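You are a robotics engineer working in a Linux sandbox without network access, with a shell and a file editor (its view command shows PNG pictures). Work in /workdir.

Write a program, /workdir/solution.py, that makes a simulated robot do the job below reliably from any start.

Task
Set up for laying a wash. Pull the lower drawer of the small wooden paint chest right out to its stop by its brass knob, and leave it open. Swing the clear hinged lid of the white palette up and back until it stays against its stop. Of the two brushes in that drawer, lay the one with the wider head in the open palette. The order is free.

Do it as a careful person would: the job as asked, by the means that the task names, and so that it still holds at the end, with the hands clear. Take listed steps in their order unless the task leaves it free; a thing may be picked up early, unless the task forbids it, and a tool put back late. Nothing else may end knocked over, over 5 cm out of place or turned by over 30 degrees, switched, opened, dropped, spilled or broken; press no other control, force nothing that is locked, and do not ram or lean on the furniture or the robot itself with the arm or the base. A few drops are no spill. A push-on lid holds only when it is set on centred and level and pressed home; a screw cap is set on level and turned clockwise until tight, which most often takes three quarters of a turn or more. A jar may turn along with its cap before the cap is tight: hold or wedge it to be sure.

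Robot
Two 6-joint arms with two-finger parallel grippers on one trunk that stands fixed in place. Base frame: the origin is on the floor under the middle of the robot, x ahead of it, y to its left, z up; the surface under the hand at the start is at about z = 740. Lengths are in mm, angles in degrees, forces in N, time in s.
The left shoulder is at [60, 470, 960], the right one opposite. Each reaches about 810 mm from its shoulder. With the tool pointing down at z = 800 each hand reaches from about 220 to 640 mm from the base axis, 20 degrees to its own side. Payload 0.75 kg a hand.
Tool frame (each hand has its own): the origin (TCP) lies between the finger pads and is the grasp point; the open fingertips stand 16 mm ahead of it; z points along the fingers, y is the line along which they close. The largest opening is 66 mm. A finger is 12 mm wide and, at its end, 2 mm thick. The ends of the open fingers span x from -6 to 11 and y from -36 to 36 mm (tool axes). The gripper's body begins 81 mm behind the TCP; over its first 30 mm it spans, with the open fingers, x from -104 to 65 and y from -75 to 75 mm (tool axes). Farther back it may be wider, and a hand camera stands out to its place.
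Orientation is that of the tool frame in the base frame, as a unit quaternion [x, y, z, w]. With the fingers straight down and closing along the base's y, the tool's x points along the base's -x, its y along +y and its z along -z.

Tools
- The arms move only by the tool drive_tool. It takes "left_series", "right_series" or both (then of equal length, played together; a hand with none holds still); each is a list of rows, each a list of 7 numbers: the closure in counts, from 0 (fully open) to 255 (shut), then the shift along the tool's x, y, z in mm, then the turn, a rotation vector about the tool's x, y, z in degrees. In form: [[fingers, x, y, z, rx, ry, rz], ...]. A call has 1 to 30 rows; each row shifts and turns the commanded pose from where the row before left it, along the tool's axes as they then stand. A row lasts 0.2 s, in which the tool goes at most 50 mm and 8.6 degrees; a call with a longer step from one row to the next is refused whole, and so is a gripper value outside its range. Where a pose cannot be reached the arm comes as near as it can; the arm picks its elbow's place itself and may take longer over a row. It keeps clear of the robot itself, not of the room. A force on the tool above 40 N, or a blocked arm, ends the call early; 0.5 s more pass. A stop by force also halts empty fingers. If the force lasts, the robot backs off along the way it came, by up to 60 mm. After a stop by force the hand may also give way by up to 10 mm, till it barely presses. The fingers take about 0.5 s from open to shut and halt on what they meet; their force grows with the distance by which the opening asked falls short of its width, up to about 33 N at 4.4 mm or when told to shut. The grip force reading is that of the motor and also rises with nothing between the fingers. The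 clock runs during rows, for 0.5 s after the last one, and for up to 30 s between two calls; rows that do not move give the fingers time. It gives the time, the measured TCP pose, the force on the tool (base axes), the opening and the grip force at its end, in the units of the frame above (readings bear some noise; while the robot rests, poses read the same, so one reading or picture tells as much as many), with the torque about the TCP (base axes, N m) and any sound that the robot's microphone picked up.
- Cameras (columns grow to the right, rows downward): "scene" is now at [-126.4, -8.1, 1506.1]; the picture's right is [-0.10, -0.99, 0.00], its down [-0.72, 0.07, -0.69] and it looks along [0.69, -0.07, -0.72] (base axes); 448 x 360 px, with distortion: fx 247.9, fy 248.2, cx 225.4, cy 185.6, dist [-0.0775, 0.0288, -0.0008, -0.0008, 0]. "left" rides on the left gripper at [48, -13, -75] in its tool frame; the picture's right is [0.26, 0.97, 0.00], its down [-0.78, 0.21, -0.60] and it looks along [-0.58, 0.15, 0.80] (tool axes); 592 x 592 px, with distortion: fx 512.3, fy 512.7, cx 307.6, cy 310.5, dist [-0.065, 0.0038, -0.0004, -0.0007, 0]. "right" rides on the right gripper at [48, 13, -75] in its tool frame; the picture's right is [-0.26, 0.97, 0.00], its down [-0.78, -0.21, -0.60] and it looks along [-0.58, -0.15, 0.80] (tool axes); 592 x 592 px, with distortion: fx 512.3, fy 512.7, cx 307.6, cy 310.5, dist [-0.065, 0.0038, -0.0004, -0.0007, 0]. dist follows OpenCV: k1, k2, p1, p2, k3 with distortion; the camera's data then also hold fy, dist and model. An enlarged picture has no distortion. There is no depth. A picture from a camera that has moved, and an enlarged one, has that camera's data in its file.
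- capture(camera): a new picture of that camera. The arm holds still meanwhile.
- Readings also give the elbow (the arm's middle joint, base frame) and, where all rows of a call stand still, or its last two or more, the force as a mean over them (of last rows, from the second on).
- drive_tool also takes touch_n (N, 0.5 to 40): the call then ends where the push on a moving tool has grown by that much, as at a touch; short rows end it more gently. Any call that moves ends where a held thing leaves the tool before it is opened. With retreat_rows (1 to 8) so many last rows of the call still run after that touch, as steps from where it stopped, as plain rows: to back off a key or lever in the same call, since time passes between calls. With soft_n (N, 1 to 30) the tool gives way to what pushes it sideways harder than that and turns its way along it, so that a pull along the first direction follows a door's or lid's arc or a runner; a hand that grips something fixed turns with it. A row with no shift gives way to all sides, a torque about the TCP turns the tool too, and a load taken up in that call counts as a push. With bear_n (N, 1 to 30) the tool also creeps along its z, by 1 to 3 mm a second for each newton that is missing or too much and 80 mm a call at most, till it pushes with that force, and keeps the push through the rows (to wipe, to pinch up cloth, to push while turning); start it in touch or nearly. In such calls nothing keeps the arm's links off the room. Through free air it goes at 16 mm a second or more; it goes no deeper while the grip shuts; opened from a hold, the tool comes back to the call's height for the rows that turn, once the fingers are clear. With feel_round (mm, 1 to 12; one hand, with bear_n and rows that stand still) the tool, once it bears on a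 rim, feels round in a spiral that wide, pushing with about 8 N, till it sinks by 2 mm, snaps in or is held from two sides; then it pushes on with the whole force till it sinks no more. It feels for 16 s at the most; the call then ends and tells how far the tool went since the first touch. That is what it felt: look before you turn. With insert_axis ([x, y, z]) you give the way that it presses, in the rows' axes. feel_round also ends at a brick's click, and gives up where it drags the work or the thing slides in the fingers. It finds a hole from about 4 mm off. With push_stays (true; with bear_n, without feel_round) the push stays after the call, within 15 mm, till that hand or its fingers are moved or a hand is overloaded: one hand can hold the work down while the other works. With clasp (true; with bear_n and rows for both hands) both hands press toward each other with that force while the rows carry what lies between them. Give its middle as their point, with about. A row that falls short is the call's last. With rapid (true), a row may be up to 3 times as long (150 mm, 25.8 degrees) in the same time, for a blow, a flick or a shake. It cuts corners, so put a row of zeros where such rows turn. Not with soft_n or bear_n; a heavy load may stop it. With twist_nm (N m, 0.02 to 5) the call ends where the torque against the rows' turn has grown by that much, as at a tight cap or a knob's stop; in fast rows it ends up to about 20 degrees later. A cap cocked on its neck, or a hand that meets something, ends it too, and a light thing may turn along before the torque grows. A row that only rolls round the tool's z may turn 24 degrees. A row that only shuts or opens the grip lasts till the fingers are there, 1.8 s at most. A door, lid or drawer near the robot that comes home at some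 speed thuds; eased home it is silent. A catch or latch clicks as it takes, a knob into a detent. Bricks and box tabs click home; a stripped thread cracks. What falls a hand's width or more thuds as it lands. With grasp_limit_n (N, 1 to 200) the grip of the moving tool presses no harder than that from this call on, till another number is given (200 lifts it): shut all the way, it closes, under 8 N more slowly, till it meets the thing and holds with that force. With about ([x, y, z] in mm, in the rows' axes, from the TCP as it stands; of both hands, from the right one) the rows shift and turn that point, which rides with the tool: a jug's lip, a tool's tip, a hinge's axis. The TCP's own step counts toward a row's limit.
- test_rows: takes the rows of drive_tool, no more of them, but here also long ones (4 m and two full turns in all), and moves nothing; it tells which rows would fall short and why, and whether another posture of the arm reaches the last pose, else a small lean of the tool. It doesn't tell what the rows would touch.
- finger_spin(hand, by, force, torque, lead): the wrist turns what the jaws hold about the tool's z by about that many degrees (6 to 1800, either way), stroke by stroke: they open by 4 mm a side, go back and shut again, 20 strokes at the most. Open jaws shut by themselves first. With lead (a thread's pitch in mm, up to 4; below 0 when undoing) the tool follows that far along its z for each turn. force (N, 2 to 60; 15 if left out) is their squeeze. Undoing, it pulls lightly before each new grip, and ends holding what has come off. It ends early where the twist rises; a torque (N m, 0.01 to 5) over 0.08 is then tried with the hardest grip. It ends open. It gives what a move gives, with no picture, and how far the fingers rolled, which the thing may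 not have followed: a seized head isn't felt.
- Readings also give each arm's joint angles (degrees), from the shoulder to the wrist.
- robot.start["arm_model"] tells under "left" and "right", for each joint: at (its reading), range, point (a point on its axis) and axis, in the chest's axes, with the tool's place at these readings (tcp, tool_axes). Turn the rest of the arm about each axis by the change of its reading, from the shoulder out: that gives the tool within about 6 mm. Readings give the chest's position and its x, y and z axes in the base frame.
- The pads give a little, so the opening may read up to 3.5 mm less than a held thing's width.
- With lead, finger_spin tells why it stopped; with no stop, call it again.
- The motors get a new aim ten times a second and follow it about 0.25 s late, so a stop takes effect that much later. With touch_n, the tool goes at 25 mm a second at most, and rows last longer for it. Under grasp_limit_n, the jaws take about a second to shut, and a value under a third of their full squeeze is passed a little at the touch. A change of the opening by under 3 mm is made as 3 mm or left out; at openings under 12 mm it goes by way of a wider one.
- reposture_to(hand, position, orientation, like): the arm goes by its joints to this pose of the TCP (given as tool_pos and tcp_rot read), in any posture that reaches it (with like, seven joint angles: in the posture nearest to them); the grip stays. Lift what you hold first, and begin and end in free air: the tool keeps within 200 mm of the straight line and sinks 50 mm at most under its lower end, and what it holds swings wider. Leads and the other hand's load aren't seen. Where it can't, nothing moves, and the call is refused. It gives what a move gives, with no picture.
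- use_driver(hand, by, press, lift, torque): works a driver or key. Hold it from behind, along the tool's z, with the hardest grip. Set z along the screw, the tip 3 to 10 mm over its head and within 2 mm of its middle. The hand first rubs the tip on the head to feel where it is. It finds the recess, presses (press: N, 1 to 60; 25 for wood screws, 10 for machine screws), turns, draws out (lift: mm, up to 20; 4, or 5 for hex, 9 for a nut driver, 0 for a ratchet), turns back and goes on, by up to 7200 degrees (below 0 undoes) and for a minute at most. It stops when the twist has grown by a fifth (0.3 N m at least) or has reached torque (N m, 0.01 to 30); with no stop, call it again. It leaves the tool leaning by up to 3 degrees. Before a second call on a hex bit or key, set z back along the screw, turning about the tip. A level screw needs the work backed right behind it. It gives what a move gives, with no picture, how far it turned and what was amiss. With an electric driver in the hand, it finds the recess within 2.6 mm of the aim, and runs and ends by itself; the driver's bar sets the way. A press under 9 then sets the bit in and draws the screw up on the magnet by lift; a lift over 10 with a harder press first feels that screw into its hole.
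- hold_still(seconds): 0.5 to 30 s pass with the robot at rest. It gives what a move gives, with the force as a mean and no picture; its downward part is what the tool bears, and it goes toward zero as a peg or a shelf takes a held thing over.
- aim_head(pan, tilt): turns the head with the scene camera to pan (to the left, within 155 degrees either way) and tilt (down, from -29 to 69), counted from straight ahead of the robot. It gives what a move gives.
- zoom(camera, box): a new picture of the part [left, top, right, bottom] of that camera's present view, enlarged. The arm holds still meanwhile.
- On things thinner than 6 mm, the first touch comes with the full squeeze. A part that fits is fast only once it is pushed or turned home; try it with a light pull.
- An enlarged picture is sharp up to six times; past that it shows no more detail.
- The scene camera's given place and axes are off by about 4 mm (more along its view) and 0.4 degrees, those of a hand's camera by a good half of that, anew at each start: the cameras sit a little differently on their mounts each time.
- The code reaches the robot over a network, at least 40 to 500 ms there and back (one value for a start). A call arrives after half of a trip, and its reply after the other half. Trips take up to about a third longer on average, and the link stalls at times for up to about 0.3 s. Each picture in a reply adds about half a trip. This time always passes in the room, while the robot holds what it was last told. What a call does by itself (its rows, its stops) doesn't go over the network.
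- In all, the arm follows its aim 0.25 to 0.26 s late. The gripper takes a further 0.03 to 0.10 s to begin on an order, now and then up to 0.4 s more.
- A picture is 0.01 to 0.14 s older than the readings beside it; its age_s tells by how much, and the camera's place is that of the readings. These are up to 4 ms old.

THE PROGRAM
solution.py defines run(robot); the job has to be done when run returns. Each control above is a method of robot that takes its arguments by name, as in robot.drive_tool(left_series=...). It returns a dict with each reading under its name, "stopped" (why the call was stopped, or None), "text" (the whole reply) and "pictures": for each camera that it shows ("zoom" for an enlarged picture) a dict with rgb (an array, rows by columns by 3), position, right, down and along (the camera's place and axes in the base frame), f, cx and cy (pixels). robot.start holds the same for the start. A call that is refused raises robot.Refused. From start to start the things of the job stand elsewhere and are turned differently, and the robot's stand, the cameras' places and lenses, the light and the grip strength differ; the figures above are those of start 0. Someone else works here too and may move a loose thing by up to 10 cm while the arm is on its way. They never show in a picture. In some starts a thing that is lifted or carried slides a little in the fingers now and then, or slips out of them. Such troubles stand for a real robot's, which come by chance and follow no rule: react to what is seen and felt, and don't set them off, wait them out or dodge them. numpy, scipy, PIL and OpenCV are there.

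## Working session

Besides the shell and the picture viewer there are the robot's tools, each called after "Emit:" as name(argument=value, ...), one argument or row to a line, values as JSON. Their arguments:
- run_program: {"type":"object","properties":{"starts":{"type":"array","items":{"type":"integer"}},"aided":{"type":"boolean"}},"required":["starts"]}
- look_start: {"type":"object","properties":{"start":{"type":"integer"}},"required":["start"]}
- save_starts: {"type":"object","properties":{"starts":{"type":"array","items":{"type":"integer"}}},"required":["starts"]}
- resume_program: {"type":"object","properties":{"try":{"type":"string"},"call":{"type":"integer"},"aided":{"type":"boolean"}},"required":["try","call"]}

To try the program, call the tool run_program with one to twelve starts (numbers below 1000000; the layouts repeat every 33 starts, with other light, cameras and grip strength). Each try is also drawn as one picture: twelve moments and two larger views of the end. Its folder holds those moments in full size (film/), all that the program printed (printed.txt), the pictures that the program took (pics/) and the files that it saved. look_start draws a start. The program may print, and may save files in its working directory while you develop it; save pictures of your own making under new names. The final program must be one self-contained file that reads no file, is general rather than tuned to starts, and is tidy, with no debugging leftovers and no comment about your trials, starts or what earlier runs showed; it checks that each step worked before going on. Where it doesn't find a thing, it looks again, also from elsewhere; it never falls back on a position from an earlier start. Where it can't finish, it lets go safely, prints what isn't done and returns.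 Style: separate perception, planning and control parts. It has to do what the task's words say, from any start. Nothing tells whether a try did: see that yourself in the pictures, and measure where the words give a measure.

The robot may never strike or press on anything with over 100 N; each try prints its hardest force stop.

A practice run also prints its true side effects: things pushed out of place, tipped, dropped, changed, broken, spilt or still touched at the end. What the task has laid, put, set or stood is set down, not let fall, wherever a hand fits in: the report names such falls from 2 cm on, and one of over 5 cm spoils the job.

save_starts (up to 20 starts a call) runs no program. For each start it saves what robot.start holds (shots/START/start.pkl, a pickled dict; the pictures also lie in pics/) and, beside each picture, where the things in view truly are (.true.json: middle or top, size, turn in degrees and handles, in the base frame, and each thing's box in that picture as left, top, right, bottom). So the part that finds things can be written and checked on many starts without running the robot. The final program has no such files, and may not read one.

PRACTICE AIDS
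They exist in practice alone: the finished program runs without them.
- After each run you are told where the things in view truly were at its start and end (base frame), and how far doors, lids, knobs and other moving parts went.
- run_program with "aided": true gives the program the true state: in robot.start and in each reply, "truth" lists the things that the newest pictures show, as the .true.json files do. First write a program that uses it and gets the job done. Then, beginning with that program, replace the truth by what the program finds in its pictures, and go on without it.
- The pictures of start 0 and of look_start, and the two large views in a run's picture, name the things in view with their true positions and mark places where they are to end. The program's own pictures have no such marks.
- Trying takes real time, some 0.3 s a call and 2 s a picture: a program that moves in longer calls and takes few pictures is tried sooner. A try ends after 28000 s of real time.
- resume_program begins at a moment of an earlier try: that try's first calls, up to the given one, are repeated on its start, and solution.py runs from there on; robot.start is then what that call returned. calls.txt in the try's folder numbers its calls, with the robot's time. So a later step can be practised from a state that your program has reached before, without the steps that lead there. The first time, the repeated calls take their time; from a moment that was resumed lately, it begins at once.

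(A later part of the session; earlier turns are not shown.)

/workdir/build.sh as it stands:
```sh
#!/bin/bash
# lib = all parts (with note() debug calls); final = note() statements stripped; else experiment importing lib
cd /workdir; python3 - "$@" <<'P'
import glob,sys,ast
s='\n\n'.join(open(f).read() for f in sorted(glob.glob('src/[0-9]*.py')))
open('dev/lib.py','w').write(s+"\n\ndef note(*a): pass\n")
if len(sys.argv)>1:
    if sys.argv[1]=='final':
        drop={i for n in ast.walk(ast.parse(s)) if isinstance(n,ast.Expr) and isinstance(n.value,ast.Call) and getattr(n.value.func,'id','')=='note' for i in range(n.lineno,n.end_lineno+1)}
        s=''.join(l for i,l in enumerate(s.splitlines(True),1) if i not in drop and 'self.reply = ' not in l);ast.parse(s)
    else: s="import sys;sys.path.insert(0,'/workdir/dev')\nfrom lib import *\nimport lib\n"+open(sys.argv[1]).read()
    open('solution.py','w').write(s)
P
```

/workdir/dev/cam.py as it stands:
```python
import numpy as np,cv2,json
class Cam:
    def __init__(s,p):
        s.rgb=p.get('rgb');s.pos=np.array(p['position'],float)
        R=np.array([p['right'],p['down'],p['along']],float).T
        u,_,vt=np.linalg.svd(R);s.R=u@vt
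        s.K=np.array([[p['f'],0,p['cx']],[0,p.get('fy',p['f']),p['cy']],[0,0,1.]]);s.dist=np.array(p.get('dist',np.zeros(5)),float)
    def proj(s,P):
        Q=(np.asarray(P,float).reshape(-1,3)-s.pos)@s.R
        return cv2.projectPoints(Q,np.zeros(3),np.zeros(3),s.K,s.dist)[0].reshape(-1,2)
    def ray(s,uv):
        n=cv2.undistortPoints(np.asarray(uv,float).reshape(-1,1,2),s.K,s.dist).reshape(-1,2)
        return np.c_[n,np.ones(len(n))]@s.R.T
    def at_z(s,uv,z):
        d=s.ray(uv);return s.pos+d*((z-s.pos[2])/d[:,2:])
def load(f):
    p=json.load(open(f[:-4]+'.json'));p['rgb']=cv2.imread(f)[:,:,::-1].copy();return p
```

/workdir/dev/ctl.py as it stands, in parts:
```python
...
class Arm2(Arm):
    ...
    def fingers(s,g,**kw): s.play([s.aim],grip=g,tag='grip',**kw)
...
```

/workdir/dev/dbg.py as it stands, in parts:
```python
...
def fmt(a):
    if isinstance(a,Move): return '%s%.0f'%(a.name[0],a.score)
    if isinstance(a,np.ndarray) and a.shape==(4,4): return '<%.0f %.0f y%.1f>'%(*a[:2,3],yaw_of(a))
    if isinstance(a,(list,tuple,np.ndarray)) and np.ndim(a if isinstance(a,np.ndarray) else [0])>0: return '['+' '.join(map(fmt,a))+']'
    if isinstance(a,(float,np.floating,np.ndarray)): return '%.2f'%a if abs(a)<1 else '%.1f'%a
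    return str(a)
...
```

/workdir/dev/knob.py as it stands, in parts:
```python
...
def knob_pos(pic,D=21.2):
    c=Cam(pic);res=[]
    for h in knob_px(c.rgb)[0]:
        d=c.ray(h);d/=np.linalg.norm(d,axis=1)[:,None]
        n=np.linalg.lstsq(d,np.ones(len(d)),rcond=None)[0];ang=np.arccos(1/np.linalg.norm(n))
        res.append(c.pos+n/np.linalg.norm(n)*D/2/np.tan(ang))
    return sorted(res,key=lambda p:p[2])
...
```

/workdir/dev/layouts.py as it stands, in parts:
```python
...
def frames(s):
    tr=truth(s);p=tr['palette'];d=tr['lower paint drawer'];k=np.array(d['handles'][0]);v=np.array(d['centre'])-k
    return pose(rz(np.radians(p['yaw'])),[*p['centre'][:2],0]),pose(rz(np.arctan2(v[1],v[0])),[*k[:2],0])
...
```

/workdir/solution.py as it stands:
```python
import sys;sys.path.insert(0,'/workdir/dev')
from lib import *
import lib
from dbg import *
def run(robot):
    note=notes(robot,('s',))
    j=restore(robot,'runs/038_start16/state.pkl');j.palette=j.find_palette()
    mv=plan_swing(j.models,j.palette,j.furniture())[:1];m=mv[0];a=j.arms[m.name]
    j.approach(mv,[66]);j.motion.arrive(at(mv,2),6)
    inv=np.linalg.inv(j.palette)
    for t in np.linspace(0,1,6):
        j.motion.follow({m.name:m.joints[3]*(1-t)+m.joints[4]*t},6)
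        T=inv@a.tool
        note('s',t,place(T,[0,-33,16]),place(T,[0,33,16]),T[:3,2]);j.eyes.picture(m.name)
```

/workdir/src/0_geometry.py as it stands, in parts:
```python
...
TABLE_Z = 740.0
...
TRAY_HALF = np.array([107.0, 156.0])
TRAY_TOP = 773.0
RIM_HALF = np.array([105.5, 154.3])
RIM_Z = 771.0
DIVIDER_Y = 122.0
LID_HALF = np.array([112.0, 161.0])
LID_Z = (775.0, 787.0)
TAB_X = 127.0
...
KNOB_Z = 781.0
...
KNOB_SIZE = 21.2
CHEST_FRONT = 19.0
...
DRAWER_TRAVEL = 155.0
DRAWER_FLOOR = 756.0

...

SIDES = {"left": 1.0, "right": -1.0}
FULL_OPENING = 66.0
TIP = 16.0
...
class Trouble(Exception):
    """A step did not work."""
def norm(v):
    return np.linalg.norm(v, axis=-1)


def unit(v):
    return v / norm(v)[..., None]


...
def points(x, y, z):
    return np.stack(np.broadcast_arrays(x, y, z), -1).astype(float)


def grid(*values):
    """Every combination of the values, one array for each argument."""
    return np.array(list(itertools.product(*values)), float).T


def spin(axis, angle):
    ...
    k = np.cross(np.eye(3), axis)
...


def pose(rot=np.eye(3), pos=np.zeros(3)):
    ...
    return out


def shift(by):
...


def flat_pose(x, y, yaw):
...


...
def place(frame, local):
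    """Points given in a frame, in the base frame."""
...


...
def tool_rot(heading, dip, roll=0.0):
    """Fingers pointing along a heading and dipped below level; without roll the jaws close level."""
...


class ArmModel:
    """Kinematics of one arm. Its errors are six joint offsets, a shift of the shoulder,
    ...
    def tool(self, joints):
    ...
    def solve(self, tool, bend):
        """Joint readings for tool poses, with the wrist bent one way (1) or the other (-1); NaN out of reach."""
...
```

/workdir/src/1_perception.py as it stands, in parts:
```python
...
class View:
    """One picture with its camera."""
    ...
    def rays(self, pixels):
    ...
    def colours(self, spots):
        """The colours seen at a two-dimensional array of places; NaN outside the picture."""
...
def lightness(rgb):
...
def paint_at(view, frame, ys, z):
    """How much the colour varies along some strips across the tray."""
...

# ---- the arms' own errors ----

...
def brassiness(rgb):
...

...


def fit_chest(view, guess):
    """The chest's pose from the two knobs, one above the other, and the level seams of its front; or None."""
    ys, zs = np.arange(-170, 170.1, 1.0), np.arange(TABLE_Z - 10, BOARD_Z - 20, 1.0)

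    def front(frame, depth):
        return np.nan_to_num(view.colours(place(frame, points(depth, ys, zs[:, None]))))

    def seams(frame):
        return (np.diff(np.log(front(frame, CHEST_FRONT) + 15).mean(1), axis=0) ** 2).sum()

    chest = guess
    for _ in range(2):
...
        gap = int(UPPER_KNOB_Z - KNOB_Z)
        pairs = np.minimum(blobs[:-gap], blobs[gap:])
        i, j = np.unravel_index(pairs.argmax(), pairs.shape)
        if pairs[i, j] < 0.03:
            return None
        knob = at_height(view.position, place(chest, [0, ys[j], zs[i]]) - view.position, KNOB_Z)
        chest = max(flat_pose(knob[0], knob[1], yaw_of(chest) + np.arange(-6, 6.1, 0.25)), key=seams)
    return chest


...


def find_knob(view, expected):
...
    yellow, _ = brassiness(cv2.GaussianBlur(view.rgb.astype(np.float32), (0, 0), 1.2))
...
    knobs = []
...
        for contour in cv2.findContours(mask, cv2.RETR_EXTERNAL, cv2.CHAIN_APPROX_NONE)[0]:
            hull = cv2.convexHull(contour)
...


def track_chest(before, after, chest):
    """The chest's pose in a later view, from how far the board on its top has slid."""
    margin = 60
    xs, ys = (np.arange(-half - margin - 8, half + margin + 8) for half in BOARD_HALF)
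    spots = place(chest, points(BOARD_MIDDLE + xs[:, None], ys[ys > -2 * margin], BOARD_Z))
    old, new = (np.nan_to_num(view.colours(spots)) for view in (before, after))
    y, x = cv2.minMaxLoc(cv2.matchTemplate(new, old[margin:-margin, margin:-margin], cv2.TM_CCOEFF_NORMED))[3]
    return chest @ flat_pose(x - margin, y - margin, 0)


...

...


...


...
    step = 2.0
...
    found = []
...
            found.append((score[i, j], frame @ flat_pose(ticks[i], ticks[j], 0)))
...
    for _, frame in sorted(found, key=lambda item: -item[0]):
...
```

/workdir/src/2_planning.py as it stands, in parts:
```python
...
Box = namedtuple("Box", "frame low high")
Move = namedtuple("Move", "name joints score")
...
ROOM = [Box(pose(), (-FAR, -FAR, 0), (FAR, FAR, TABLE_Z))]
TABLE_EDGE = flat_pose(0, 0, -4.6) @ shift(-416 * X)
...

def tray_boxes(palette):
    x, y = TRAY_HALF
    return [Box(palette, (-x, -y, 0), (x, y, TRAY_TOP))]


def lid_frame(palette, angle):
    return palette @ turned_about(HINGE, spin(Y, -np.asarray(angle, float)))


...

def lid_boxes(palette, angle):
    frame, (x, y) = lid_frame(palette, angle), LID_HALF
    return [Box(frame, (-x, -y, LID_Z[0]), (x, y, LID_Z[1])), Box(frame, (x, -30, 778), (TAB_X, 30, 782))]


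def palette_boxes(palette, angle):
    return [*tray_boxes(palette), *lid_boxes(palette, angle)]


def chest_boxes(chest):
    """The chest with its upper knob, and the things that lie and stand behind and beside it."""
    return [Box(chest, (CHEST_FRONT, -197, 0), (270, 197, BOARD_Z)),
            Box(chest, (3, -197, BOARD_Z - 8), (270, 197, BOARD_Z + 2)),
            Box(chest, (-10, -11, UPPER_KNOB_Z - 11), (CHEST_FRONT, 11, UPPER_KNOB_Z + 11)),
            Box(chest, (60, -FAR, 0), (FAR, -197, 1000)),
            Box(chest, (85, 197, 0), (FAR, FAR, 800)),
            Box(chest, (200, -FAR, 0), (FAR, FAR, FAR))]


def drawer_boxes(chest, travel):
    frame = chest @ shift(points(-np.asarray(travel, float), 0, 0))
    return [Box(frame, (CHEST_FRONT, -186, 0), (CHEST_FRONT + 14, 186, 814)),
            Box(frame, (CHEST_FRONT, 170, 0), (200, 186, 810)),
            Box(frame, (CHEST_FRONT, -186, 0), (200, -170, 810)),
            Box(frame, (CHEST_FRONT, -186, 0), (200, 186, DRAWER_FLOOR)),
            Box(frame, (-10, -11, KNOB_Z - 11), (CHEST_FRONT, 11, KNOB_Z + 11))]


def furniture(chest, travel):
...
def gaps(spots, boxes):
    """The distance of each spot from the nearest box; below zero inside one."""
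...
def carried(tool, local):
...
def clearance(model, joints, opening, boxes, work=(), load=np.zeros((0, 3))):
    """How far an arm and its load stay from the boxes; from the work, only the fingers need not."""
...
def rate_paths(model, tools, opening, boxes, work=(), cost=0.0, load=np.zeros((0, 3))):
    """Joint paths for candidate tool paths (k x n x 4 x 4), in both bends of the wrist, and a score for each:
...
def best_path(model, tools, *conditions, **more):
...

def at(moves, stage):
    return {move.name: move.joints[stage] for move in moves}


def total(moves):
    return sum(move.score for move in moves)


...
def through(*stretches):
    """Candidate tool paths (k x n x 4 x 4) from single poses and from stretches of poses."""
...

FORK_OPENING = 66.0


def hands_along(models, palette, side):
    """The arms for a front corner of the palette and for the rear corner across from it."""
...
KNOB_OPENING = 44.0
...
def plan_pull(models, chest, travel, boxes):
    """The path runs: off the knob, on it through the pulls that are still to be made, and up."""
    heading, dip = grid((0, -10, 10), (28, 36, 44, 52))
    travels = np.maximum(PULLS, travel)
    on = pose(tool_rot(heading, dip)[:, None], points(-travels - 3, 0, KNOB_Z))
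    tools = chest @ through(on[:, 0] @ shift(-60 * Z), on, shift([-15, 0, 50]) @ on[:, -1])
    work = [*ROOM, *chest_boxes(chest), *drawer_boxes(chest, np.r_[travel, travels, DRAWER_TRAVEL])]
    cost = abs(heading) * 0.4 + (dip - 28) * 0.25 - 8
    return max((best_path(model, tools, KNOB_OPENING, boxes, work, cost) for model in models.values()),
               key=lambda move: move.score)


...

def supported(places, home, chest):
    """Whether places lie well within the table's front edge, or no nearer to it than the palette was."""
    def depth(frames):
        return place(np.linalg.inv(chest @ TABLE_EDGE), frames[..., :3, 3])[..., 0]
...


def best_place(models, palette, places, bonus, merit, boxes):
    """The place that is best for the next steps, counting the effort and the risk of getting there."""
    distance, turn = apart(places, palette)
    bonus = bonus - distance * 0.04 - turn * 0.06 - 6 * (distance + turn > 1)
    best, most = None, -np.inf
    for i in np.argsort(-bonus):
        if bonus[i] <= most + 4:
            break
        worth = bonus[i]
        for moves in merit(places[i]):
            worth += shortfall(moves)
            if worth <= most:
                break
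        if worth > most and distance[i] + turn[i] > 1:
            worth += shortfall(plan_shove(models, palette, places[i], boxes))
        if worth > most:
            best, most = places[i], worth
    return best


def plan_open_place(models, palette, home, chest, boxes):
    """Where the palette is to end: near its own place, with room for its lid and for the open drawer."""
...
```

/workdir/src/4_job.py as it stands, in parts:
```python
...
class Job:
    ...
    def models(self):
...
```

View /workdir/v/a.png

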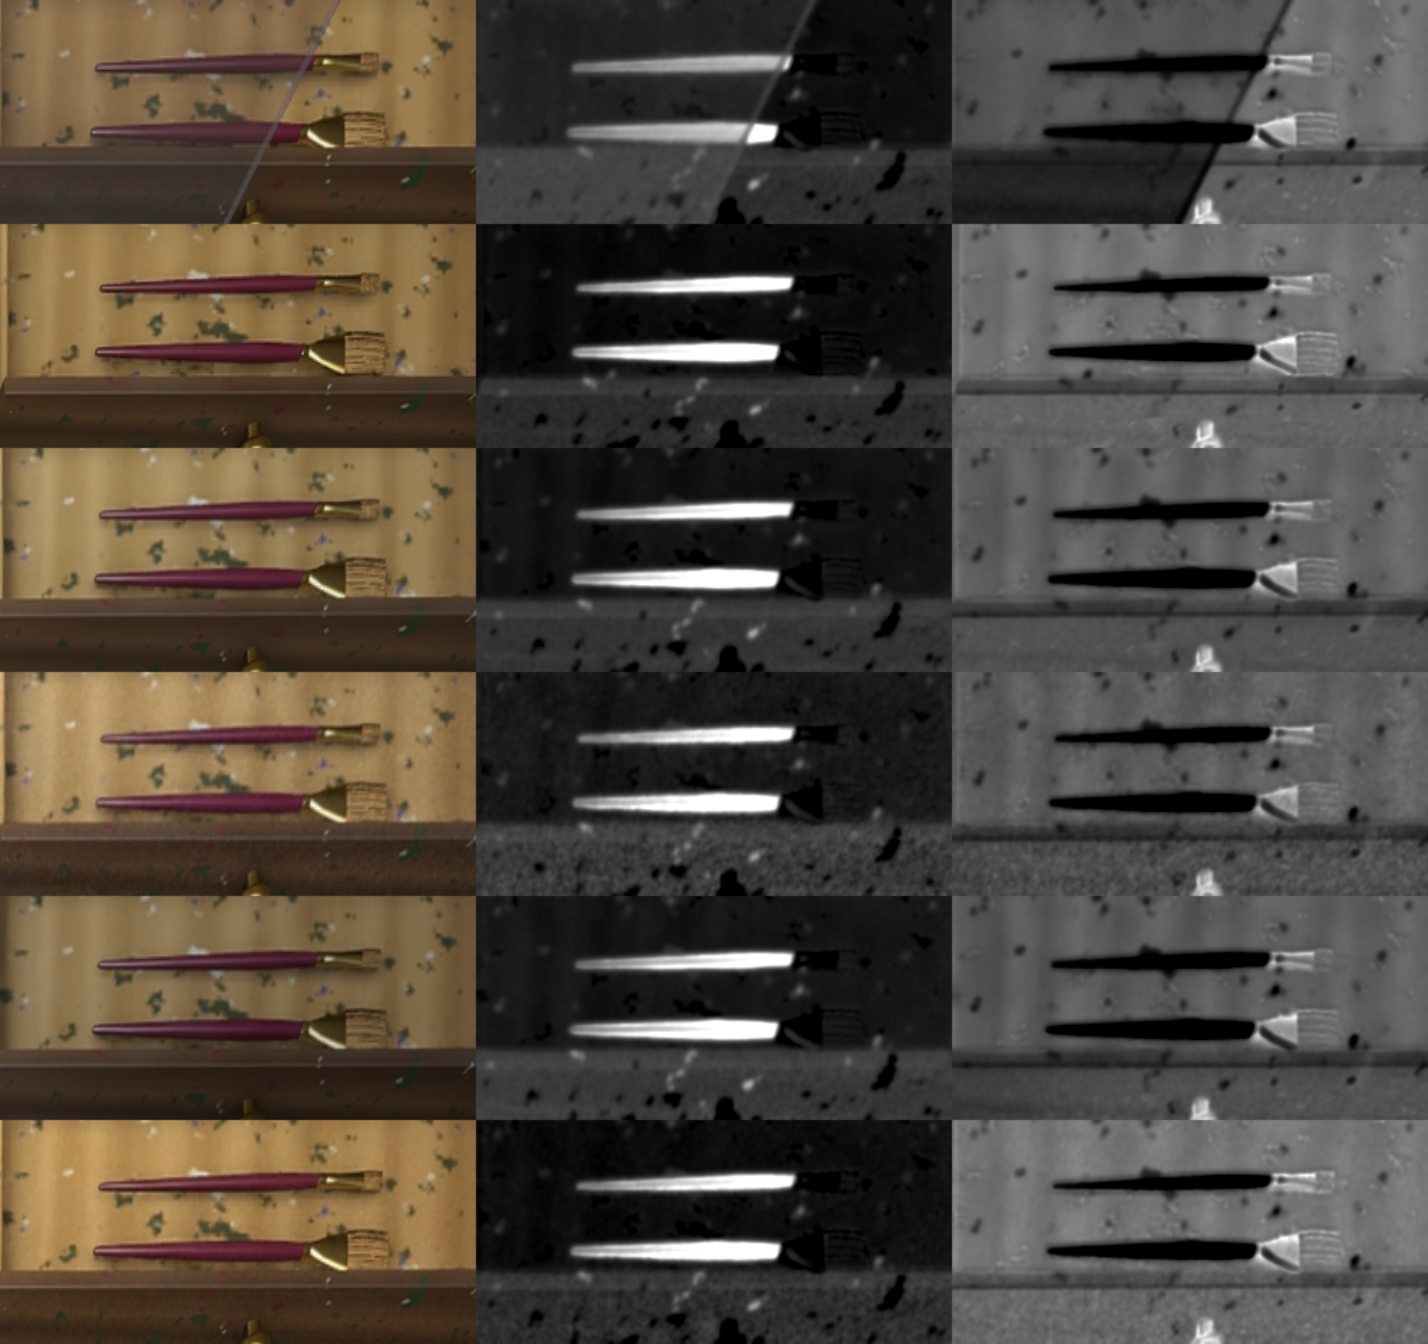

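```bash
cd /workdir
python3 - <<'E'
s=open('src/1_perception.py').read()
s=s.replace('''def fit_chest(view, guess):''','''def brass_blobs(rgb):
    yellow, red = brassiness(cv2.GaussianBlur(np.nan_to_num(rgb), (0, 0), 1.0))
    return ndimage.gaussian_filter(yellow - red, 5.0) - ndimage.gaussian_filter(yellow - red, 12.0)


def fit_chest(view, guess):''')
s=s.replace('''        yellow, red = brassiness(cv2.GaussianBlur(front(chest, 0.0), (0, 0), 1.0))
        blobs = ndimage.gaussian_filter(yellow - red, 5.0) - ndimage.gaussian_filter(yellow - red, 12.0)
''','''        blobs = brass_blobs(front(chest, 0.0))
''')
a=s.index('def find_knob');b=s.index('def track_chest')
s=s[:a]+'''def measure_travel(view, chest):
    """How far the lower knob stands out from its shut place."""
    travels, ys = np.arange(-30, DRAWER_TRAVEL + 35), np.arange(-40, 41.0)
    blobs = brass_blobs(view.colours(place(chest, points(-travels[:, None], ys, KNOB_Z))))
    return travels[blobs[:, abs(ys) < 10].max(1).argmax()]


def find_knob(view, expected):
    """The middle of the brass knob that a hand camera sees near an expected place, or None."""
    yellow, _ = brassiness(cv2.GaussianBlur(view.rgb.astype(np.float32), (0, 0), 1.2))
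    across = unit(np.cross(Z, expected - view.position))
    knobs = []
    for level in np.arange(0.2, 0.4, 0.02):
        mask = cv2.morphologyEx((yellow > level).astype(np.uint8), cv2.MORPH_OPEN, np.ones((5, 5)))
        for contour in cv2.findContours(mask, cv2.RETR_EXTERNAL, cv2.CHAIN_APPROX_NONE)[0]:
            hull = cv2.convexHull(contour)
            m = cv2.moments(hull)
            if m["m00"] > max(900, 0.7 * np.pi * cv2.minEnclosingCircle(hull)[1] ** 2):
                sight = view.rays(np.array([m["m10"], m["m01"]]) / m["m00"])
                knobs.append(view.position + sight * KNOB_SIZE / np.ptp(view.rays(hull[:, 0]) @ across))
    knobs = [knob for knob in knobs if norm(knob - expected) < 18]
    return np.median(knobs, 0) if knobs else None


'''+s[b:]
s+='''

# ---- the brushes ----

Brush = namedtuple("Brush", "frame width")


def ferrule(view, frame):
    """How much brass there is beyond the handle's end at +x, and how wide it is where the bristles begin."""
    xs, ys = HANDLE_HALF + np.arange(6.0, 31), np.arange(-24, 25.0)
    yellow = np.nan_to_num(brassiness(view.colours(place(frame, points(xs[:, None], ys, 0))))[0])
    brass = ndimage.gaussian_filter(yellow, 1.0) - max(np.median(yellow[:, :6]), np.median(yellow[:, -6:]))
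    level = brass[:, abs(ys) < 4].mean()
    return level, np.percentile((brass > abs(level) / 2).sum(1), 85)


def find_brushes(view, middle, radius):
    """The brushes that lie level around a place, known by their maroon handles; the widest head comes first."""
    step = 2.0
    ticks = np.arange(-radius, radius + 1, step)
    found = []
    for yaw in np.arange(0, 180, 2.0):
        frame = pose(spin(Z, yaw), middle)
        yellow, red = brassiness(view.colours(place(frame, points(ticks[:, None], ticks, 0))))
        maroon = cv2.GaussianBlur(np.nan_to_num(red - yellow), (0, 0), 1.2)
        ridge = maroon - np.maximum(np.roll(maroon, 5, 1), np.roll(maroon, -5, 1))
        score = ndimage.uniform_filter(np.tanh(np.maximum(ridge, 0) / 0.15), (int(2 * HANDLE_HALF / step) + 1, 3))
        for i, j in np.argwhere((score > 0.35) & (score == ndimage.maximum_filter(score, (61, 9)))):
            found.append((score[i, j], frame @ flat_pose(ticks[i], ticks[j], 0)))
    brushes = []
    for _, frame in sorted(found, key=lambda item: -item[0]):
        if all((abs(place(np.linalg.inv(b.frame), frame[:3, 3]))[:2] > [120, 9]).any() for b in brushes):
            frame = max((frame, frame @ flat_pose(0, 0, 180)), key=lambda f: ferrule(view, f)[0])
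            brushes.append(Brush(frame, ferrule(view, frame)[1]))
    return sorted(brushes, key=lambda brush: -brush.width)
'''
open('src/1_perception.py','w').write(s)
s=open('src/0_geometry.py').read()
s=s.replace('''SIDES = {''','''# Brush frame: origin in the middle of the handle, x toward the head.
HANDLE_HALF = 74.0
HANDLE_RADIUS = 6.0
BRUSH_END = 136.0
WIDE_HEAD = 30.0

SIDES = {''')
open('src/0_geometry.py','w').write(s)
E
./build.sh; cat > dev/t_br.py <<'E'
from dbg import *
from cam import load
import pickle,glob,time,json
for r,s in [(38,0),(38,1),(38,2),(38,16),(38,22),(38,30)]:
    d='/workdir/runs/%03d_start%d/'%(r,s)
    ms,p,c,*_=pickle.load(open(d+'open.pkl','rb'));_,p0,c0,*_=pickle.load(open(d+'state.pkl','rb'))
    zs=sorted(glob.glob(d+'pics/*zoom.png'));v=View(load(zs[-1]));t=time.time()
    print(s,[(fmt(np.linalg.inv(c)@b.frame),b.width) for b in find_brushes(v,place(c,[-50,0,762]),190)],'%.1fs'%(time.time()-t),measure_travel(v,c),measure_travel(View(load(zs[1])),c0),len(find_brushes(View(load(zs[-2])),place(p,[0,0,752]),190)))
    for f,P in ((zs[2],p0),(zs[-2],p)):
        rgb=View(load(f)).colours(place(P,points(np.arange(-70,70.)[:,None],np.arange(-120,90.),746)))
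        print('   ',fmt([np.percentile(rgb.min(-1),5),np.percentile(rgb.mean(-1),95),np.ptp(rgb,axis=-1).mean(),rgb.std((0,1)).mean(),lightness(rgb).std()]))
    f=sorted(glob.glob(d+'pics/*right.png'))[-1];v=View(load(f));k=find_knob.__globals__
    from knob import knob_pos
    old=knob_pos(load(f));print('   knob',fmt(old[0]),fmt(find_knob(v,old[0])))
E
cd dev; python3 t_br.py | sed 's/np.float64//g'
```

```text
0 [('<-64 28 y-90.7>', (23.0)), ('<-16 21 y-88.7>', (13.0))] 0.4s 157.0 1.0 0
    [39.3 165.9 28.3 39.2 0.38]
    [29.3 220.8 43.3 57.8 0.52]
   knob [724.4 -293.8 778.0] [724.8 -293.8 777.6]
1 [('<-62 28 y-90.2>', (29.0)), ('<-13 19 y-88.2>', (13.0)), ('<-3 186 y-0.2>', (4.799999999999997))] 0.4s 151.0 -1.0 0
    [43.4 194.8 30.1 45.2 0.40]
    [33.8 218.7 47.1 57.5 0.50]
   knob [626.5 -304.4 776.6] [627.1 -304.6 776.1]
2 [('<-64 28 y-90.6>', (24.4)), ('<-14 19 y-88.6>', (13.0)), ('<-11 187 y1.4>', (5.0))] 0.3s 154.0 0.0 0
    [44.8 225.5 31.2 53.1 0.42]
    [37.6 230.5 47.5 58.5 0.48]
   knob [674.8 -258.2 782.9] [674.4 -258.2 782.6]
16 [('<-62 26 y-89.0>', (23.4)), ('<-16 19 y-89.0>', (15.0)), ('<-7 185 y1.0>', (4.999999999999993))] 0.4s 154.0 0.0 0
    [52.9 199.8 33.5 46.4 0.36]
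    [42.4 241.9 47.6 61.9 0.47]
   knob [676.1 -227.6 773.2] [675.7 -227.7 772.7]
22 [('<-66 28 y-90.7>', (24.4)), ('<-16 19 y-88.7>', (12.0)), ('<0 189 y-0.7>', (3.0))] 0.3s 157.0 1.0 0
    [37.3 178.1 30.0 41.1 0.38]
    [32.0 181.4 40.2 48.7 0.45]
   knob [683.2 -207.9 779.3] [682.4 -207.9 778.9]
30 [('<-62 28 y-89.0>', (23.199999999999996)), ('<-14 17 y-89.0>', (13.0)), ('<-7 187 y1.0>', (6.0))] 0.4s 154.0 0.0 0
    [42.4 211.1 29.8 47.9 0.41]
    [33.6 228.0 48.2 59.4 0.50]
   knob [678.9 -272.9 777.7] [680.1 -273.1 776.9]
```

```bash
cd /workdir && python3 - <<'E'
s=open('src/0_geometry.py').read()
s=s.replace("TRAY_TOP = 773.0\n","TRAY_FLOOR = 744.0\nTRAY_TOP = 773.0\n")
open('src/0_geometry.py','w').write(s)

s=open('src/1_perception.py').read()
s=s.replace('''# ---- the arms' own errors ----''','''def vividness(view, palette):
    """How strong the paints' colours are; the shut lid veils them."""
    return paint_at(view, palette, np.arange(-120, 100, 2.0), TRAY_FLOOR)


# ---- the arms' own errors ----''')
s=s.replace("(score > 0.35)","(score > 0.4)")
open('src/1_perception.py','w').write(s)

s=open('src/2_planning.py').read()
s=s.replace("FORK_OPENING = 66.0\n\n\n","").replace("FORK_OPENING","FULL_OPENING")
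a=s.index('def tray_boxes');b=s.index('def lid_frame')
s=s[:a]+s[b:]
a=s.index('def lid_boxes');b=s.index('def chest_boxes')
s=s[:a]+'''def palette_boxes(palette, angle):
    """The tray's walls with its narrow side well, and the lid with its tab."""
    (x, y), lid = TRAY_HALF, lid_frame(palette, angle)
    return [Box(palette, (x - 4, -y, 0), (x, y, TRAY_TOP)), Box(palette, (-x, -y, 0), (4 - x, y, TRAY_TOP)),
            Box(palette, (-x, DIVIDER_Y - 2, 0), (x, y, TRAY_TOP)), Box(palette, (-x, -y, 0), (x, 4 - y, TRAY_TOP)),
            Box(lid, (*-LID_HALF, LID_Z[0]), (*LID_HALF, LID_Z[1])), Box(lid, (x, -30, 778), (TAB_X, 30, 782))]


'''+s[b:]
s=s.replace('''            Box(frame, (CHEST_FRONT, -186, 0), (200, 186, DRAWER_FLOOR)),
''','')
s+='''

# ---- the brush ----

BRUSH_OPENING = 28.0
BRUSH_OUTLINE = np.vstack([points(np.linspace(-HANDLE_HALF, HANDLE_HALF, 7), 0, 0),
                           points(*grid((HANDLE_HALF + 30, BRUSH_END), (-WIDE_HEAD / 2, WIDE_HEAD / 2)), 0)])
Carry = namedtuple("Carry", "name grip goal score")


def floor_at(spot, palette, chest):
    in_tray, in_chest = (place(np.linalg.inv(frame), spot)[:2] for frame in (palette, chest))
    if (abs(in_tray) < TRAY_HALF).all():
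        return TRAY_FLOOR
    return DRAWER_FLOOR if in_chest[0] > CHEST_FRONT - DRAWER_TRAVEL and abs(in_chest[1]) < 180 else TABLE_Z


def brush_grips():
    """Tool poses in the brush frame that pinch the thick of the handle, with the fingertips down at the floor."""
    station, tilt, lean, flip = grid((35, 5), np.arange(-45, 46, 15), (0, -8, 8, -16, 16), (0, 180))
    rot = spin(X, lean) @ tool_rot(0, 90 + tilt, flip)
    return pose(rot, points(station, 0, 6 * np.sin(np.radians(abs(tilt))) + 1 - HANDLE_RADIUS)) @ shift(-TIP * Z)


def descents(tools):
    return shift(points(0, 0, [90, 55, 25, 0])) @ tools.reshape(-1, 1, 4, 4)


def plan_descent(model, tool, boxes):
    return best_path(model, descents(tool), BRUSH_OPENING, boxes, ROOM)


def rate_grips(model, brushes, grips, boxes):
    """A score for each place of the brush with each grip."""
    score = rate_paths(model, descents(brushes[:, None] @ grips), BRUSH_OPENING, boxes, ROOM)[1]
    cost = abs(grips[:, :2, 2]) @ [3, 6] + abs(place(grips, TIP * Z)[:, 0] - 35) * 0.05
    return score.reshape(2, len(brushes), len(grips)).max(0) - cost


def tray_places(palette, boxes):
    """Places for the brush on the tray's floor, and what each costs for being near a wall or off the middle."""
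    x, turn, end = grid((0, -25, 25, -50, 50), np.arange(-45, 46, 15), (90, -90))
    places = palette @ pose(spin(Z, turn + end), points(x, (DIVIDER_Y - TRAY_HALF[1]) / 2, TRAY_FLOOR + HANDLE_RADIUS))
    places = places @ shift((HANDLE_HALF - BRUSH_END) / 2 * X)
    room = gaps(carried(places, BRUSH_OUTLINE), boxes).min(-1)
    return places[room > 16], (abs(x) * 0.1 + np.maximum(28 - room, 0) * 0.4)[room > 16, None]


def table_places(chest, boxes):
    """Free places for the brush on the table between the arms."""
    x, y, yaw = grid(np.arange(270, 600, 60), np.arange(-200, 201, 50), (0, -45, -90, -135))
    places = pose(spin(Z, yaw), points(x, y, TABLE_Z + HANDLE_RADIUS)) @ shift((HANDLE_HALF - BRUSH_END) / 2 * X)
    spots = carried(places, BRUSH_OUTLINE)
    return places[(gaps(spots, boxes).min(-1) > 30) & (table_depth(spots, chest).min(-1) > 20)]


def plan_carry(models, holds, grips, palette, chest, boxes):
    """The arm, the grip and the goal for the brush, given how well each arm can hold it with each grip.
    If no arm brings it to the tray, it goes to a place on the table from which the other one does."""
    def best(name, goals, score):
        i, j = np.unravel_index(score.argmax(), score.shape)
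        return Carry(name, grips[j], goals[i], score[i, j])

    wells, cost = tray_places(palette, boxes)
    options = [best(name, wells, hold + rate_grips(models[name], wells, grips, boxes) - cost)
               for name, hold in holds.items()]
    name = max(holds, key=lambda name: holds[name].max())
    spots = np.array([spot for spot in table_places(chest, boxes) if floor_at(spot[:3, 3], palette, chest) == TABLE_Z])
    if len(spots) and max(option.score for option in options) < holds[name].max() - 10:
        other = next(model for model in models.values() if model.name != name)
        onward = (rate_grips(other, spots, brush_grips(), boxes)
                  + (rate_grips(other, wells, brush_grips(), boxes) - cost).max(0)).max(1, keepdims=True)
        options.append(best(name, spots, holds[name] + rate_grips(models[name], spots, grips, boxes) + onward - 55))
    return max(options, key=lambda option: option.score)
'''
a=s.index('def supported');b=s.index('def best_place')
s=s[:a]+'''def table_depth(spots, chest):
    return place(np.linalg.inv(chest @ TABLE_EDGE), spots)[..., 0]


def supported(places, home, chest):
    """Whether places lie well within the table's front edge, or no nearer to it than the palette was."""
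    return table_depth(places[:, :3, 3], chest) >= min(table_depth(home[:3, 3], chest), 95) - 1


'''+s[b:]
open('src/2_planning.py','w').write(s)
E
./build.sh; cat > dev/t_carry.py <<'E'
from dbg import *
from layouts import frames
import sys,time
ms={n:ArmModel(n) for n in SIDES}
def one(s):
    p,c=frames(s);o='%2d '%s
    try: p=plan_open_place(ms,p,p,c,furniture(c,0))
    except Trouble as x: return o+str(x)
    t=time.time();B=[*furniture(c,155),*palette_boxes(p,109)];b=c@pose(spin(Z,-90),[-64,28,762]);G=brush_grips()
    h={n:rate_grips(m,b[None],G,B) for n,m in ms.items()}
    r=plan_carry(ms,h,G,p,c,B)
    return o+fmt([p,h['right'].max(),r.name,r.grip[:3,2],r.grip[0,3],'TRAY' if r.goal[2,3]>747 else 'TABLE',np.linalg.inv(p)@r.goal if r.goal[2,3]>747 else r.goal,r.score,time.time()-t])
if __name__=='__main__':
    from multiprocessing import Pool
    for r in Pool(2).imap(one,[int(a) for a in sys.argv[1:]] or range(33)): print(r,flush=True)
E
cd dev; OMP_NUM_THREADS=1 timeout 570 python3 t_carry.py
```

```text
 0 [<411 -56 y159.0> -7.4 right [-0.26 0.13 -0.96] 39.1 TRAY <-8 -47 y75.0> 15.0 4.5]
 1 [<419 103 y-63.0> 2.2 right [0.50 0.12 -0.86] 27.0 TRAY <15 -44 y120.0> 20.3 6.6]
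 2 [<389 111 y-172.0> 1.6 right [-0.50 0.12 -0.86] 43.0 TRAY <-16 -44 y60.0> 19.1 5.0]
 3 [<392 180 y-113.0> 2.3 right [0.26 0.13 -0.96] 30.9 TABLE <308 22 y-45.0> 18.7 11.7]
 4 [<339 19 y-178.0> 1.7 right [-0.26 0.13 -0.96] 39.1 TRAY <-8 -47 y75.0> 23.9 6.4]
 5 [<396 215 y-81.0> 2.3 right [-0.26 0.13 -0.96] 39.1 TABLE <299 0 y0.0> 17.1 15.1]
 6 there is no place where the palette can stand open
 7 [<405 181 y90.0> -1.0 left [0.71 0.00 -0.71] 23.7 TRAY <-22 -39 y45.0> -inf 11.0]
 8 [<465 159 y-166.0> 1.5 right [-0.26 0.13 -0.96] 39.1 TABLE <330 31 y-90.0> 18.1 12.0]
 9 [<405 114 y107.0> 2.3 right [0.50 0.12 -0.86] -3.0 TRAY <-8 13 y-75.0> 11.0 5.4]
10 [<450 -7 y-54.0> -inf left [0.71 0.00 -0.71] 23.7 TRAY <-22 -39 y45.0> -inf 3.8]
11 [<508 201 y-87.0> -inf left [0.71 0.00 -0.71] 23.7 TRAY <-22 -39 y45.0> -inf 4.1]
12 [<397 143 y-161.0> 2.2 right [0.50 0.12 -0.86] -3.0 TRAY <22 5 y-135.0> 8.6 4.6]
13 [<408 139 y16.0> 1.5 right [-0.50 0.12 -0.86] 43.0 TRAY <-17 13 y-105.0> 14.5 4.4]
14 [<427 92 y28.0> 2.2 right [0.50 0.12 -0.86] -3.0 TRAY <-40 -44 y60.0> 1.1 3.6]
15 [<416 220 y-128.0> -1.0 right [-0.26 0.13 -0.96] 39.1 TABLE <330 31 y-90.0> 15.7 11.0]
16 [<389 58 y-118.0> 1.6 right [-0.26 0.13 -0.96] 39.1 TRAY <17 -47 y75.0> 20.1 4.7]
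17 [<380 44 y-93.0> 2.0 right [0.26 0.13 -0.96] 30.9 TRAY <-0 -48 y90.0> 23.0 6.0]
18 [<471 76 y-173.0> 2.2 right [-0.50 0.12 -0.86] 43.0 TRAY <17 -47 y75.0> 13.5 3.6]
19 [<458 48 y28.0> 1.7 right [-0.26 0.13 -0.96] 39.1 TRAY <-17 13 y-105.0> 5.4 3.1]
20 [<448 180 y-2.0> -inf left [0.71 0.00 -0.71] 23.7 TRAY <-22 -39 y45.0> -inf 4.8]
21 [<371 84 y4.0> 2.3 right [-0.26 0.13 -0.96] 39.1 TRAY <8 13 y-105.0> 24.0 5.5]
22 [<375 54 y-117.0> -1.0 right [-0.26 0.13 -0.96] 39.1 TRAY <-16 -44 y60.0> 19.8 5.1]
23 [<427 -15 y-3.0> 2.3 right [-0.26 0.13 -0.96] 39.1 TRAY <15 10 y-120.0> 24.2 3.3]
24 [<407 151 y-106.0> 1.6 right [-0.26 0.13 -0.96] 39.1 TABLE <368 -28 y-45.0> 14.0 10.8]
25 [<387 17 y3.0> -1.0 right [-0.26 0.13 -0.96] 39.1 TRAY <15 10 y-120.0> 21.8 5.4]
26 [<370 1 y-106.0> 1.6 right [-0.26 0.13 -0.96] 39.1 TRAY <0 -48 y90.0> 23.4 6.6]
27 [<403 207 y-142.0> 2.3 right [0.26 0.13 -0.96] 30.9 TABLE <308 22 y-45.0> 18.8 11.2]
28 [<410 170 y174.0> -1.0 right [-0.26 0.13 -0.96] 39.1 TABLE <368 -78 y-45.0> 8.4 12.5]
29 [<475 156 y-65.0> 1.6 right [-0.26 0.13 -0.96] 39.1 TABLE <368 -78 y-45.0> 11.6 11.8]
30 [<408 72 y-5.0> 1.6 right [-0.26 0.13 -0.96] 39.1 TRAY <0 14 y-90.0> 22.5 5.2]
31 [<555 159 y-62.0> -inf left [0.71 0.00 -0.71] 23.7 TRAY <-22 -39 y45.0> -inf 2.7]
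32 [<444 153 y99.0> -1.0 left [0.71 0.00 -0.71] 23.7 TRAY <-22 -39 y45.0> -inf 10.1]
```

```bash
cd /workdir && python3 - <<'E'
s=open('src/2_planning.py').read()
a=s.index('# ---- the brush ----')
s=s[:a]+'''# ---- the brush ----

BRUSH_OPENING = 24.0
BRUSH_OUTLINE = np.vstack([points(np.linspace(-HANDLE_HALF, HANDLE_HALF, 7), 0, 0),
                           points(*grid((HANDLE_HALF + 30, BRUSH_END), (-WIDE_HEAD / 2, WIDE_HEAD / 2)), 0)])
GRIP_STATIONS = (38.0, 6.0)
EASY_SCORE = 8.0


def floor_at(spot, palette, chest):
    in_tray, in_chest = (place(np.linalg.inv(frame), spot)[:2] for frame in (palette, chest))
    if (abs(in_tray) < TRAY_HALF).all():
        return TRAY_FLOOR
    return DRAWER_FLOOR if in_chest[0] > CHEST_FRONT - DRAWER_TRAVEL and abs(in_chest[1]) < 180 else TABLE_Z


def brush_grips(station):
    """Tool poses in the brush frame that pinch the handle there, with the fingertips down at the floor."""
    tilt, lean, flip = grid(np.arange(-36, 37, 12), np.arange(-12, 13, 4), (0, 180))
    rot = spin(X, lean) @ tool_rot(0, 90 + tilt, flip)
    return pose(rot, points(station, 0, 5 * np.sin(np.radians(abs(tilt))) - HANDLE_RADIUS)) @ shift(-TIP * Z)


def descents(tools):
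    return shift(points(0, 0, [90, 55, 25, 0])) @ tools.reshape(-1, 1, 4, 4)


def rate_grips(model, brushes, grips, boxes):
    """A score for each place of the brush with each grip."""
    score = rate_paths(model, descents(brushes[:, None] @ grips), BRUSH_OPENING, boxes, ROOM)[1]
    return score.reshape(2, len(brushes), len(grips)).max(0) - abs(grips[:, :2, 2]) @ [2, 4]


def tray_places(palette, boxes):
    """Places for the brush on the tray's floor, and what each costs for being near a wall or off the middle."""
    x, turn, end = grid((0, -25, 25, -50, 50), np.arange(-45, 46, 15), (90, -90))
    places = palette @ pose(spin(Z, turn + end), points(x, (DIVIDER_Y - TRAY_HALF[1]) / 2, TRAY_FLOOR + HANDLE_RADIUS))
    places = places @ shift((HANDLE_HALF - BRUSH_END) / 2 * X)
    room = gaps(carried(places, BRUSH_OUTLINE), boxes).min(-1)
    return places[room > 16], (abs(x) * 0.1 + np.maximum(28 - room, 0) * 0.4)[room > 16]


def rate_laying(model, grips, palette, boxes):
    places, cost = tray_places(palette, boxes)
    return (rate_grips(model, places, grips, boxes) - cost[:, None]).max(0)


def plan_pick(models, brush, palette, boxes):
    """The grip and the way down to the brush; a grip that also serves to lay it in the tray is preferred."""
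    grips = brush_grips(GRIP_STATIONS[0])
    options = []
    for model in models.values():
        score = rate_grips(model, brush[None], grips, boxes)[0]
        able = score > -np.inf
        if able.any():
            score[able] += 0.15 * np.clip(rate_laying(model, grips[able], palette, boxes), 0, 20)
            grip = grips[score.argmax()]
            options.append((score.max(), grip, best_path(model, descents(brush @ grip), BRUSH_OPENING, boxes, ROOM)))
    if not options:
        raise Trouble("no hand can get at the brush")
    return max(options, key=lambda option: option[0])[1:]


def plan_lay(model, grip, palette, boxes):
    places, cost = tray_places(palette, boxes)
    return best_path(model, descents(places @ grip), BRUSH_OPENING, boxes, ROOM, cost)


def plan_meeting(giver, grip, taker, palette, boxes):
    """The hands face each other and the taker pinches the handle beside the giver's fingers.
    Gives the taker's grip and both moves; the paths run: off, on."""
    grips = brush_grips(max(GRIP_STATIONS, key=lambda station: abs(station - place(grip, TIP * Z)[0])))
    new_grip = grips[rate_laying(taker, grips, palette, boxes).argmax()]
    x, z, heading, roll = grid((330, 420), (900, 980, 1060, 1140), (0, -25, 25), np.arange(0, 360, 45))
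    brushes = pose(tool_rot(90 * SIDES[giver.name] + heading, 0, roll), points(x, 0, z))
    cost = np.where(gaps(carried(brushes, BRUSH_OUTLINE), boxes).min(-1) > 40, (z - 900) * 0.02, np.inf)
    rated = [rate_paths(model, through(brushes @ hold @ shift(-70 * Z), brushes @ hold), KNOB_OPENING, boxes, cost=cost)
             for model, hold in ((giver, grip), (taker, pose(spin(X, 180)) @ new_grip @ shift(6 * Z)))]
    i = sum(score.reshape(2, -1).max(0) for _, score in rated).argmax()
    return new_grip, [max((Move(model.name, joints[k], score[k]) for k in (i, i + len(brushes))), key=score_of)
                      for model, (joints, score) in zip((giver, taker), rated)]
'''
s=s.replace('''def total(moves):
    return sum(move.score for move in moves)''','''def score_of(move):
    return move.score


def total(moves):
    return sum(map(score_of, moves))''')
s=s.replace('''for model in models.values()),
               key=lambda move: move.score)''','''for model in models.values()), key=score_of)''')
s=s.replace('''def at(moves, stage):''','''def displaced(model, move, by):
    """The same move for a thing that has turned out to lie a little elsewhere."""
    joints = model.solve(shift(by) @ model.tool(move.joints), np.sign(move.joints[0, 4]))
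    if np.isnan(joints).any():
        raise Trouble(f"the {model.name} arm does not reach that far")
    return move._replace(joints=joints)


def at(moves, stage):''')
s=s.replace("(CHEST_FRONT + 14, 186, 814)","(CHEST_FRONT + 12, 186, 813)")
a=s.index('def table_depth');b=s.index('def best_place')
s=s[:a]+'''def supported(places, home, chest):
    """Whether places lie well within the table's front edge, or no nearer to it than the palette was."""
    def depth(frames):
        return place(np.linalg.inv(chest @ TABLE_EDGE), frames[..., :3, 3])[..., 0]
    return depth(places) >= min(depth(home), 95) - 1


'''+s[b:]
open('src/2_planning.py','w').write(s)
E
./build.sh; cat > dev/t_carry.py <<'E'
from dbg import *
from layouts import frames
import sys,time
ms={n:ArmModel(n) for n in SIDES}
def one(s):
    p,c=frames(s);o='%2d '%s
    try:
        p=plan_open_place(ms,p,p,c,furniture(c,0))
        t=time.time();B=[*furniture(c,155),*palette_boxes(p,109)];b=c@pose(spin(Z,-90),[-64,28,762])
        g,m=plan_pick(ms,b,p,B);l=plan_lay(ms['right'],g,p,B)
        o+=fmt([p,m,'room',clearance(ms['right'],m.joints,24,B,ROOM).min(),'elb',m.joints[:,2].min(),g[:3,2],l])
        if l.score<8:
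            g2,mv=plan_meeting(ms['right'],g,ms['left'],p,B);o+=fmt([mv,ms['right'].tool(mv[0].joints[1])[:3,3],plan_lay(ms['left'],g2,p,B)])
    except Trouble as x: return o+str(x)
    return o+' %.0fs'%(time.time()-t)
if __name__=='__main__':
    from multiprocessing import Pool
    for r in Pool(2).imap(one,[int(a) for a in sys.argv[1:]] or range(33)): print(r,flush=True)
E
cd dev; OMP_NUM_THREADS=1 timeout 570 python3 t_carry.py 0 1 3 7 10 11 14 15 20 22 31 32
```

```text
 0 [<411 -56 y159.0> r4 room 10.3 elb 45.0 [-0.41 0.19 -0.89] r21] 0s
 1 [<419 103 y-63.0> r9 room 10.3 elb 72.4 [0.41 0.19 -0.89] r19] 0s
 3 [<392 180 y-113.0> r9 room 10.3 elb 62.8 [0.41 0.19 -0.89] r-inf][[r24 l23] [350.1 -10.3 875.6] l25] 3s
 7 [<405 181 y90.0> r8 room 9.8 elb 55.2 [-0.21 0.20 -0.96] r-inf][[r20 l20] [453.1 -26.8 1056.7] l25] 4s
10 [<450 -7 y-54.0> r2 room 10.3 elb 39.5 [-0.41 0.19 -0.89] r22] 0s
11 [<508 201 y-87.0> r2 room 10.3 elb 39.6 [-0.41 0.19 -0.89] r-inf][[r23 l22] [390.7 -10.3 933.6] l25] 3s
14 [<427 92 y28.0> r9 room 10.3 elb 72.6 [0.41 0.19 -0.89] r-inf][[r23 l22] [442.6 -0.86 875.6] l25] 2s
15 [<416 220 y-128.0> r8 room 9.8 elb 55.2 [-0.21 0.20 -0.96] r-inf][[r23 l25] [331.4 -10.8 858.7] l25] 3s
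20 [<448 180 y-2.0> r2 room 10.3 elb 39.6 [-0.41 0.19 -0.89] r-inf][[r23 l22] [390.7 -10.3 933.6] l25] 4s
22 [<375 54 y-117.0> r8 room 9.8 elb 55.2 [-0.21 0.20 -0.96] r23] 0s
31 [<555 159 y-62.0> r2 room 10.3 elb 39.6 [-0.41 0.19 -0.89] r-inf][[r23 l24] [307.8 -21.8 933.6] l24] 2s
32 [<444 153 y99.0> r8 room 9.8 elb 55.2 [-0.21 0.20 -0.96] r-inf][[r21 l21] [303.1 -10.3 1011.5] l25] 3s
```

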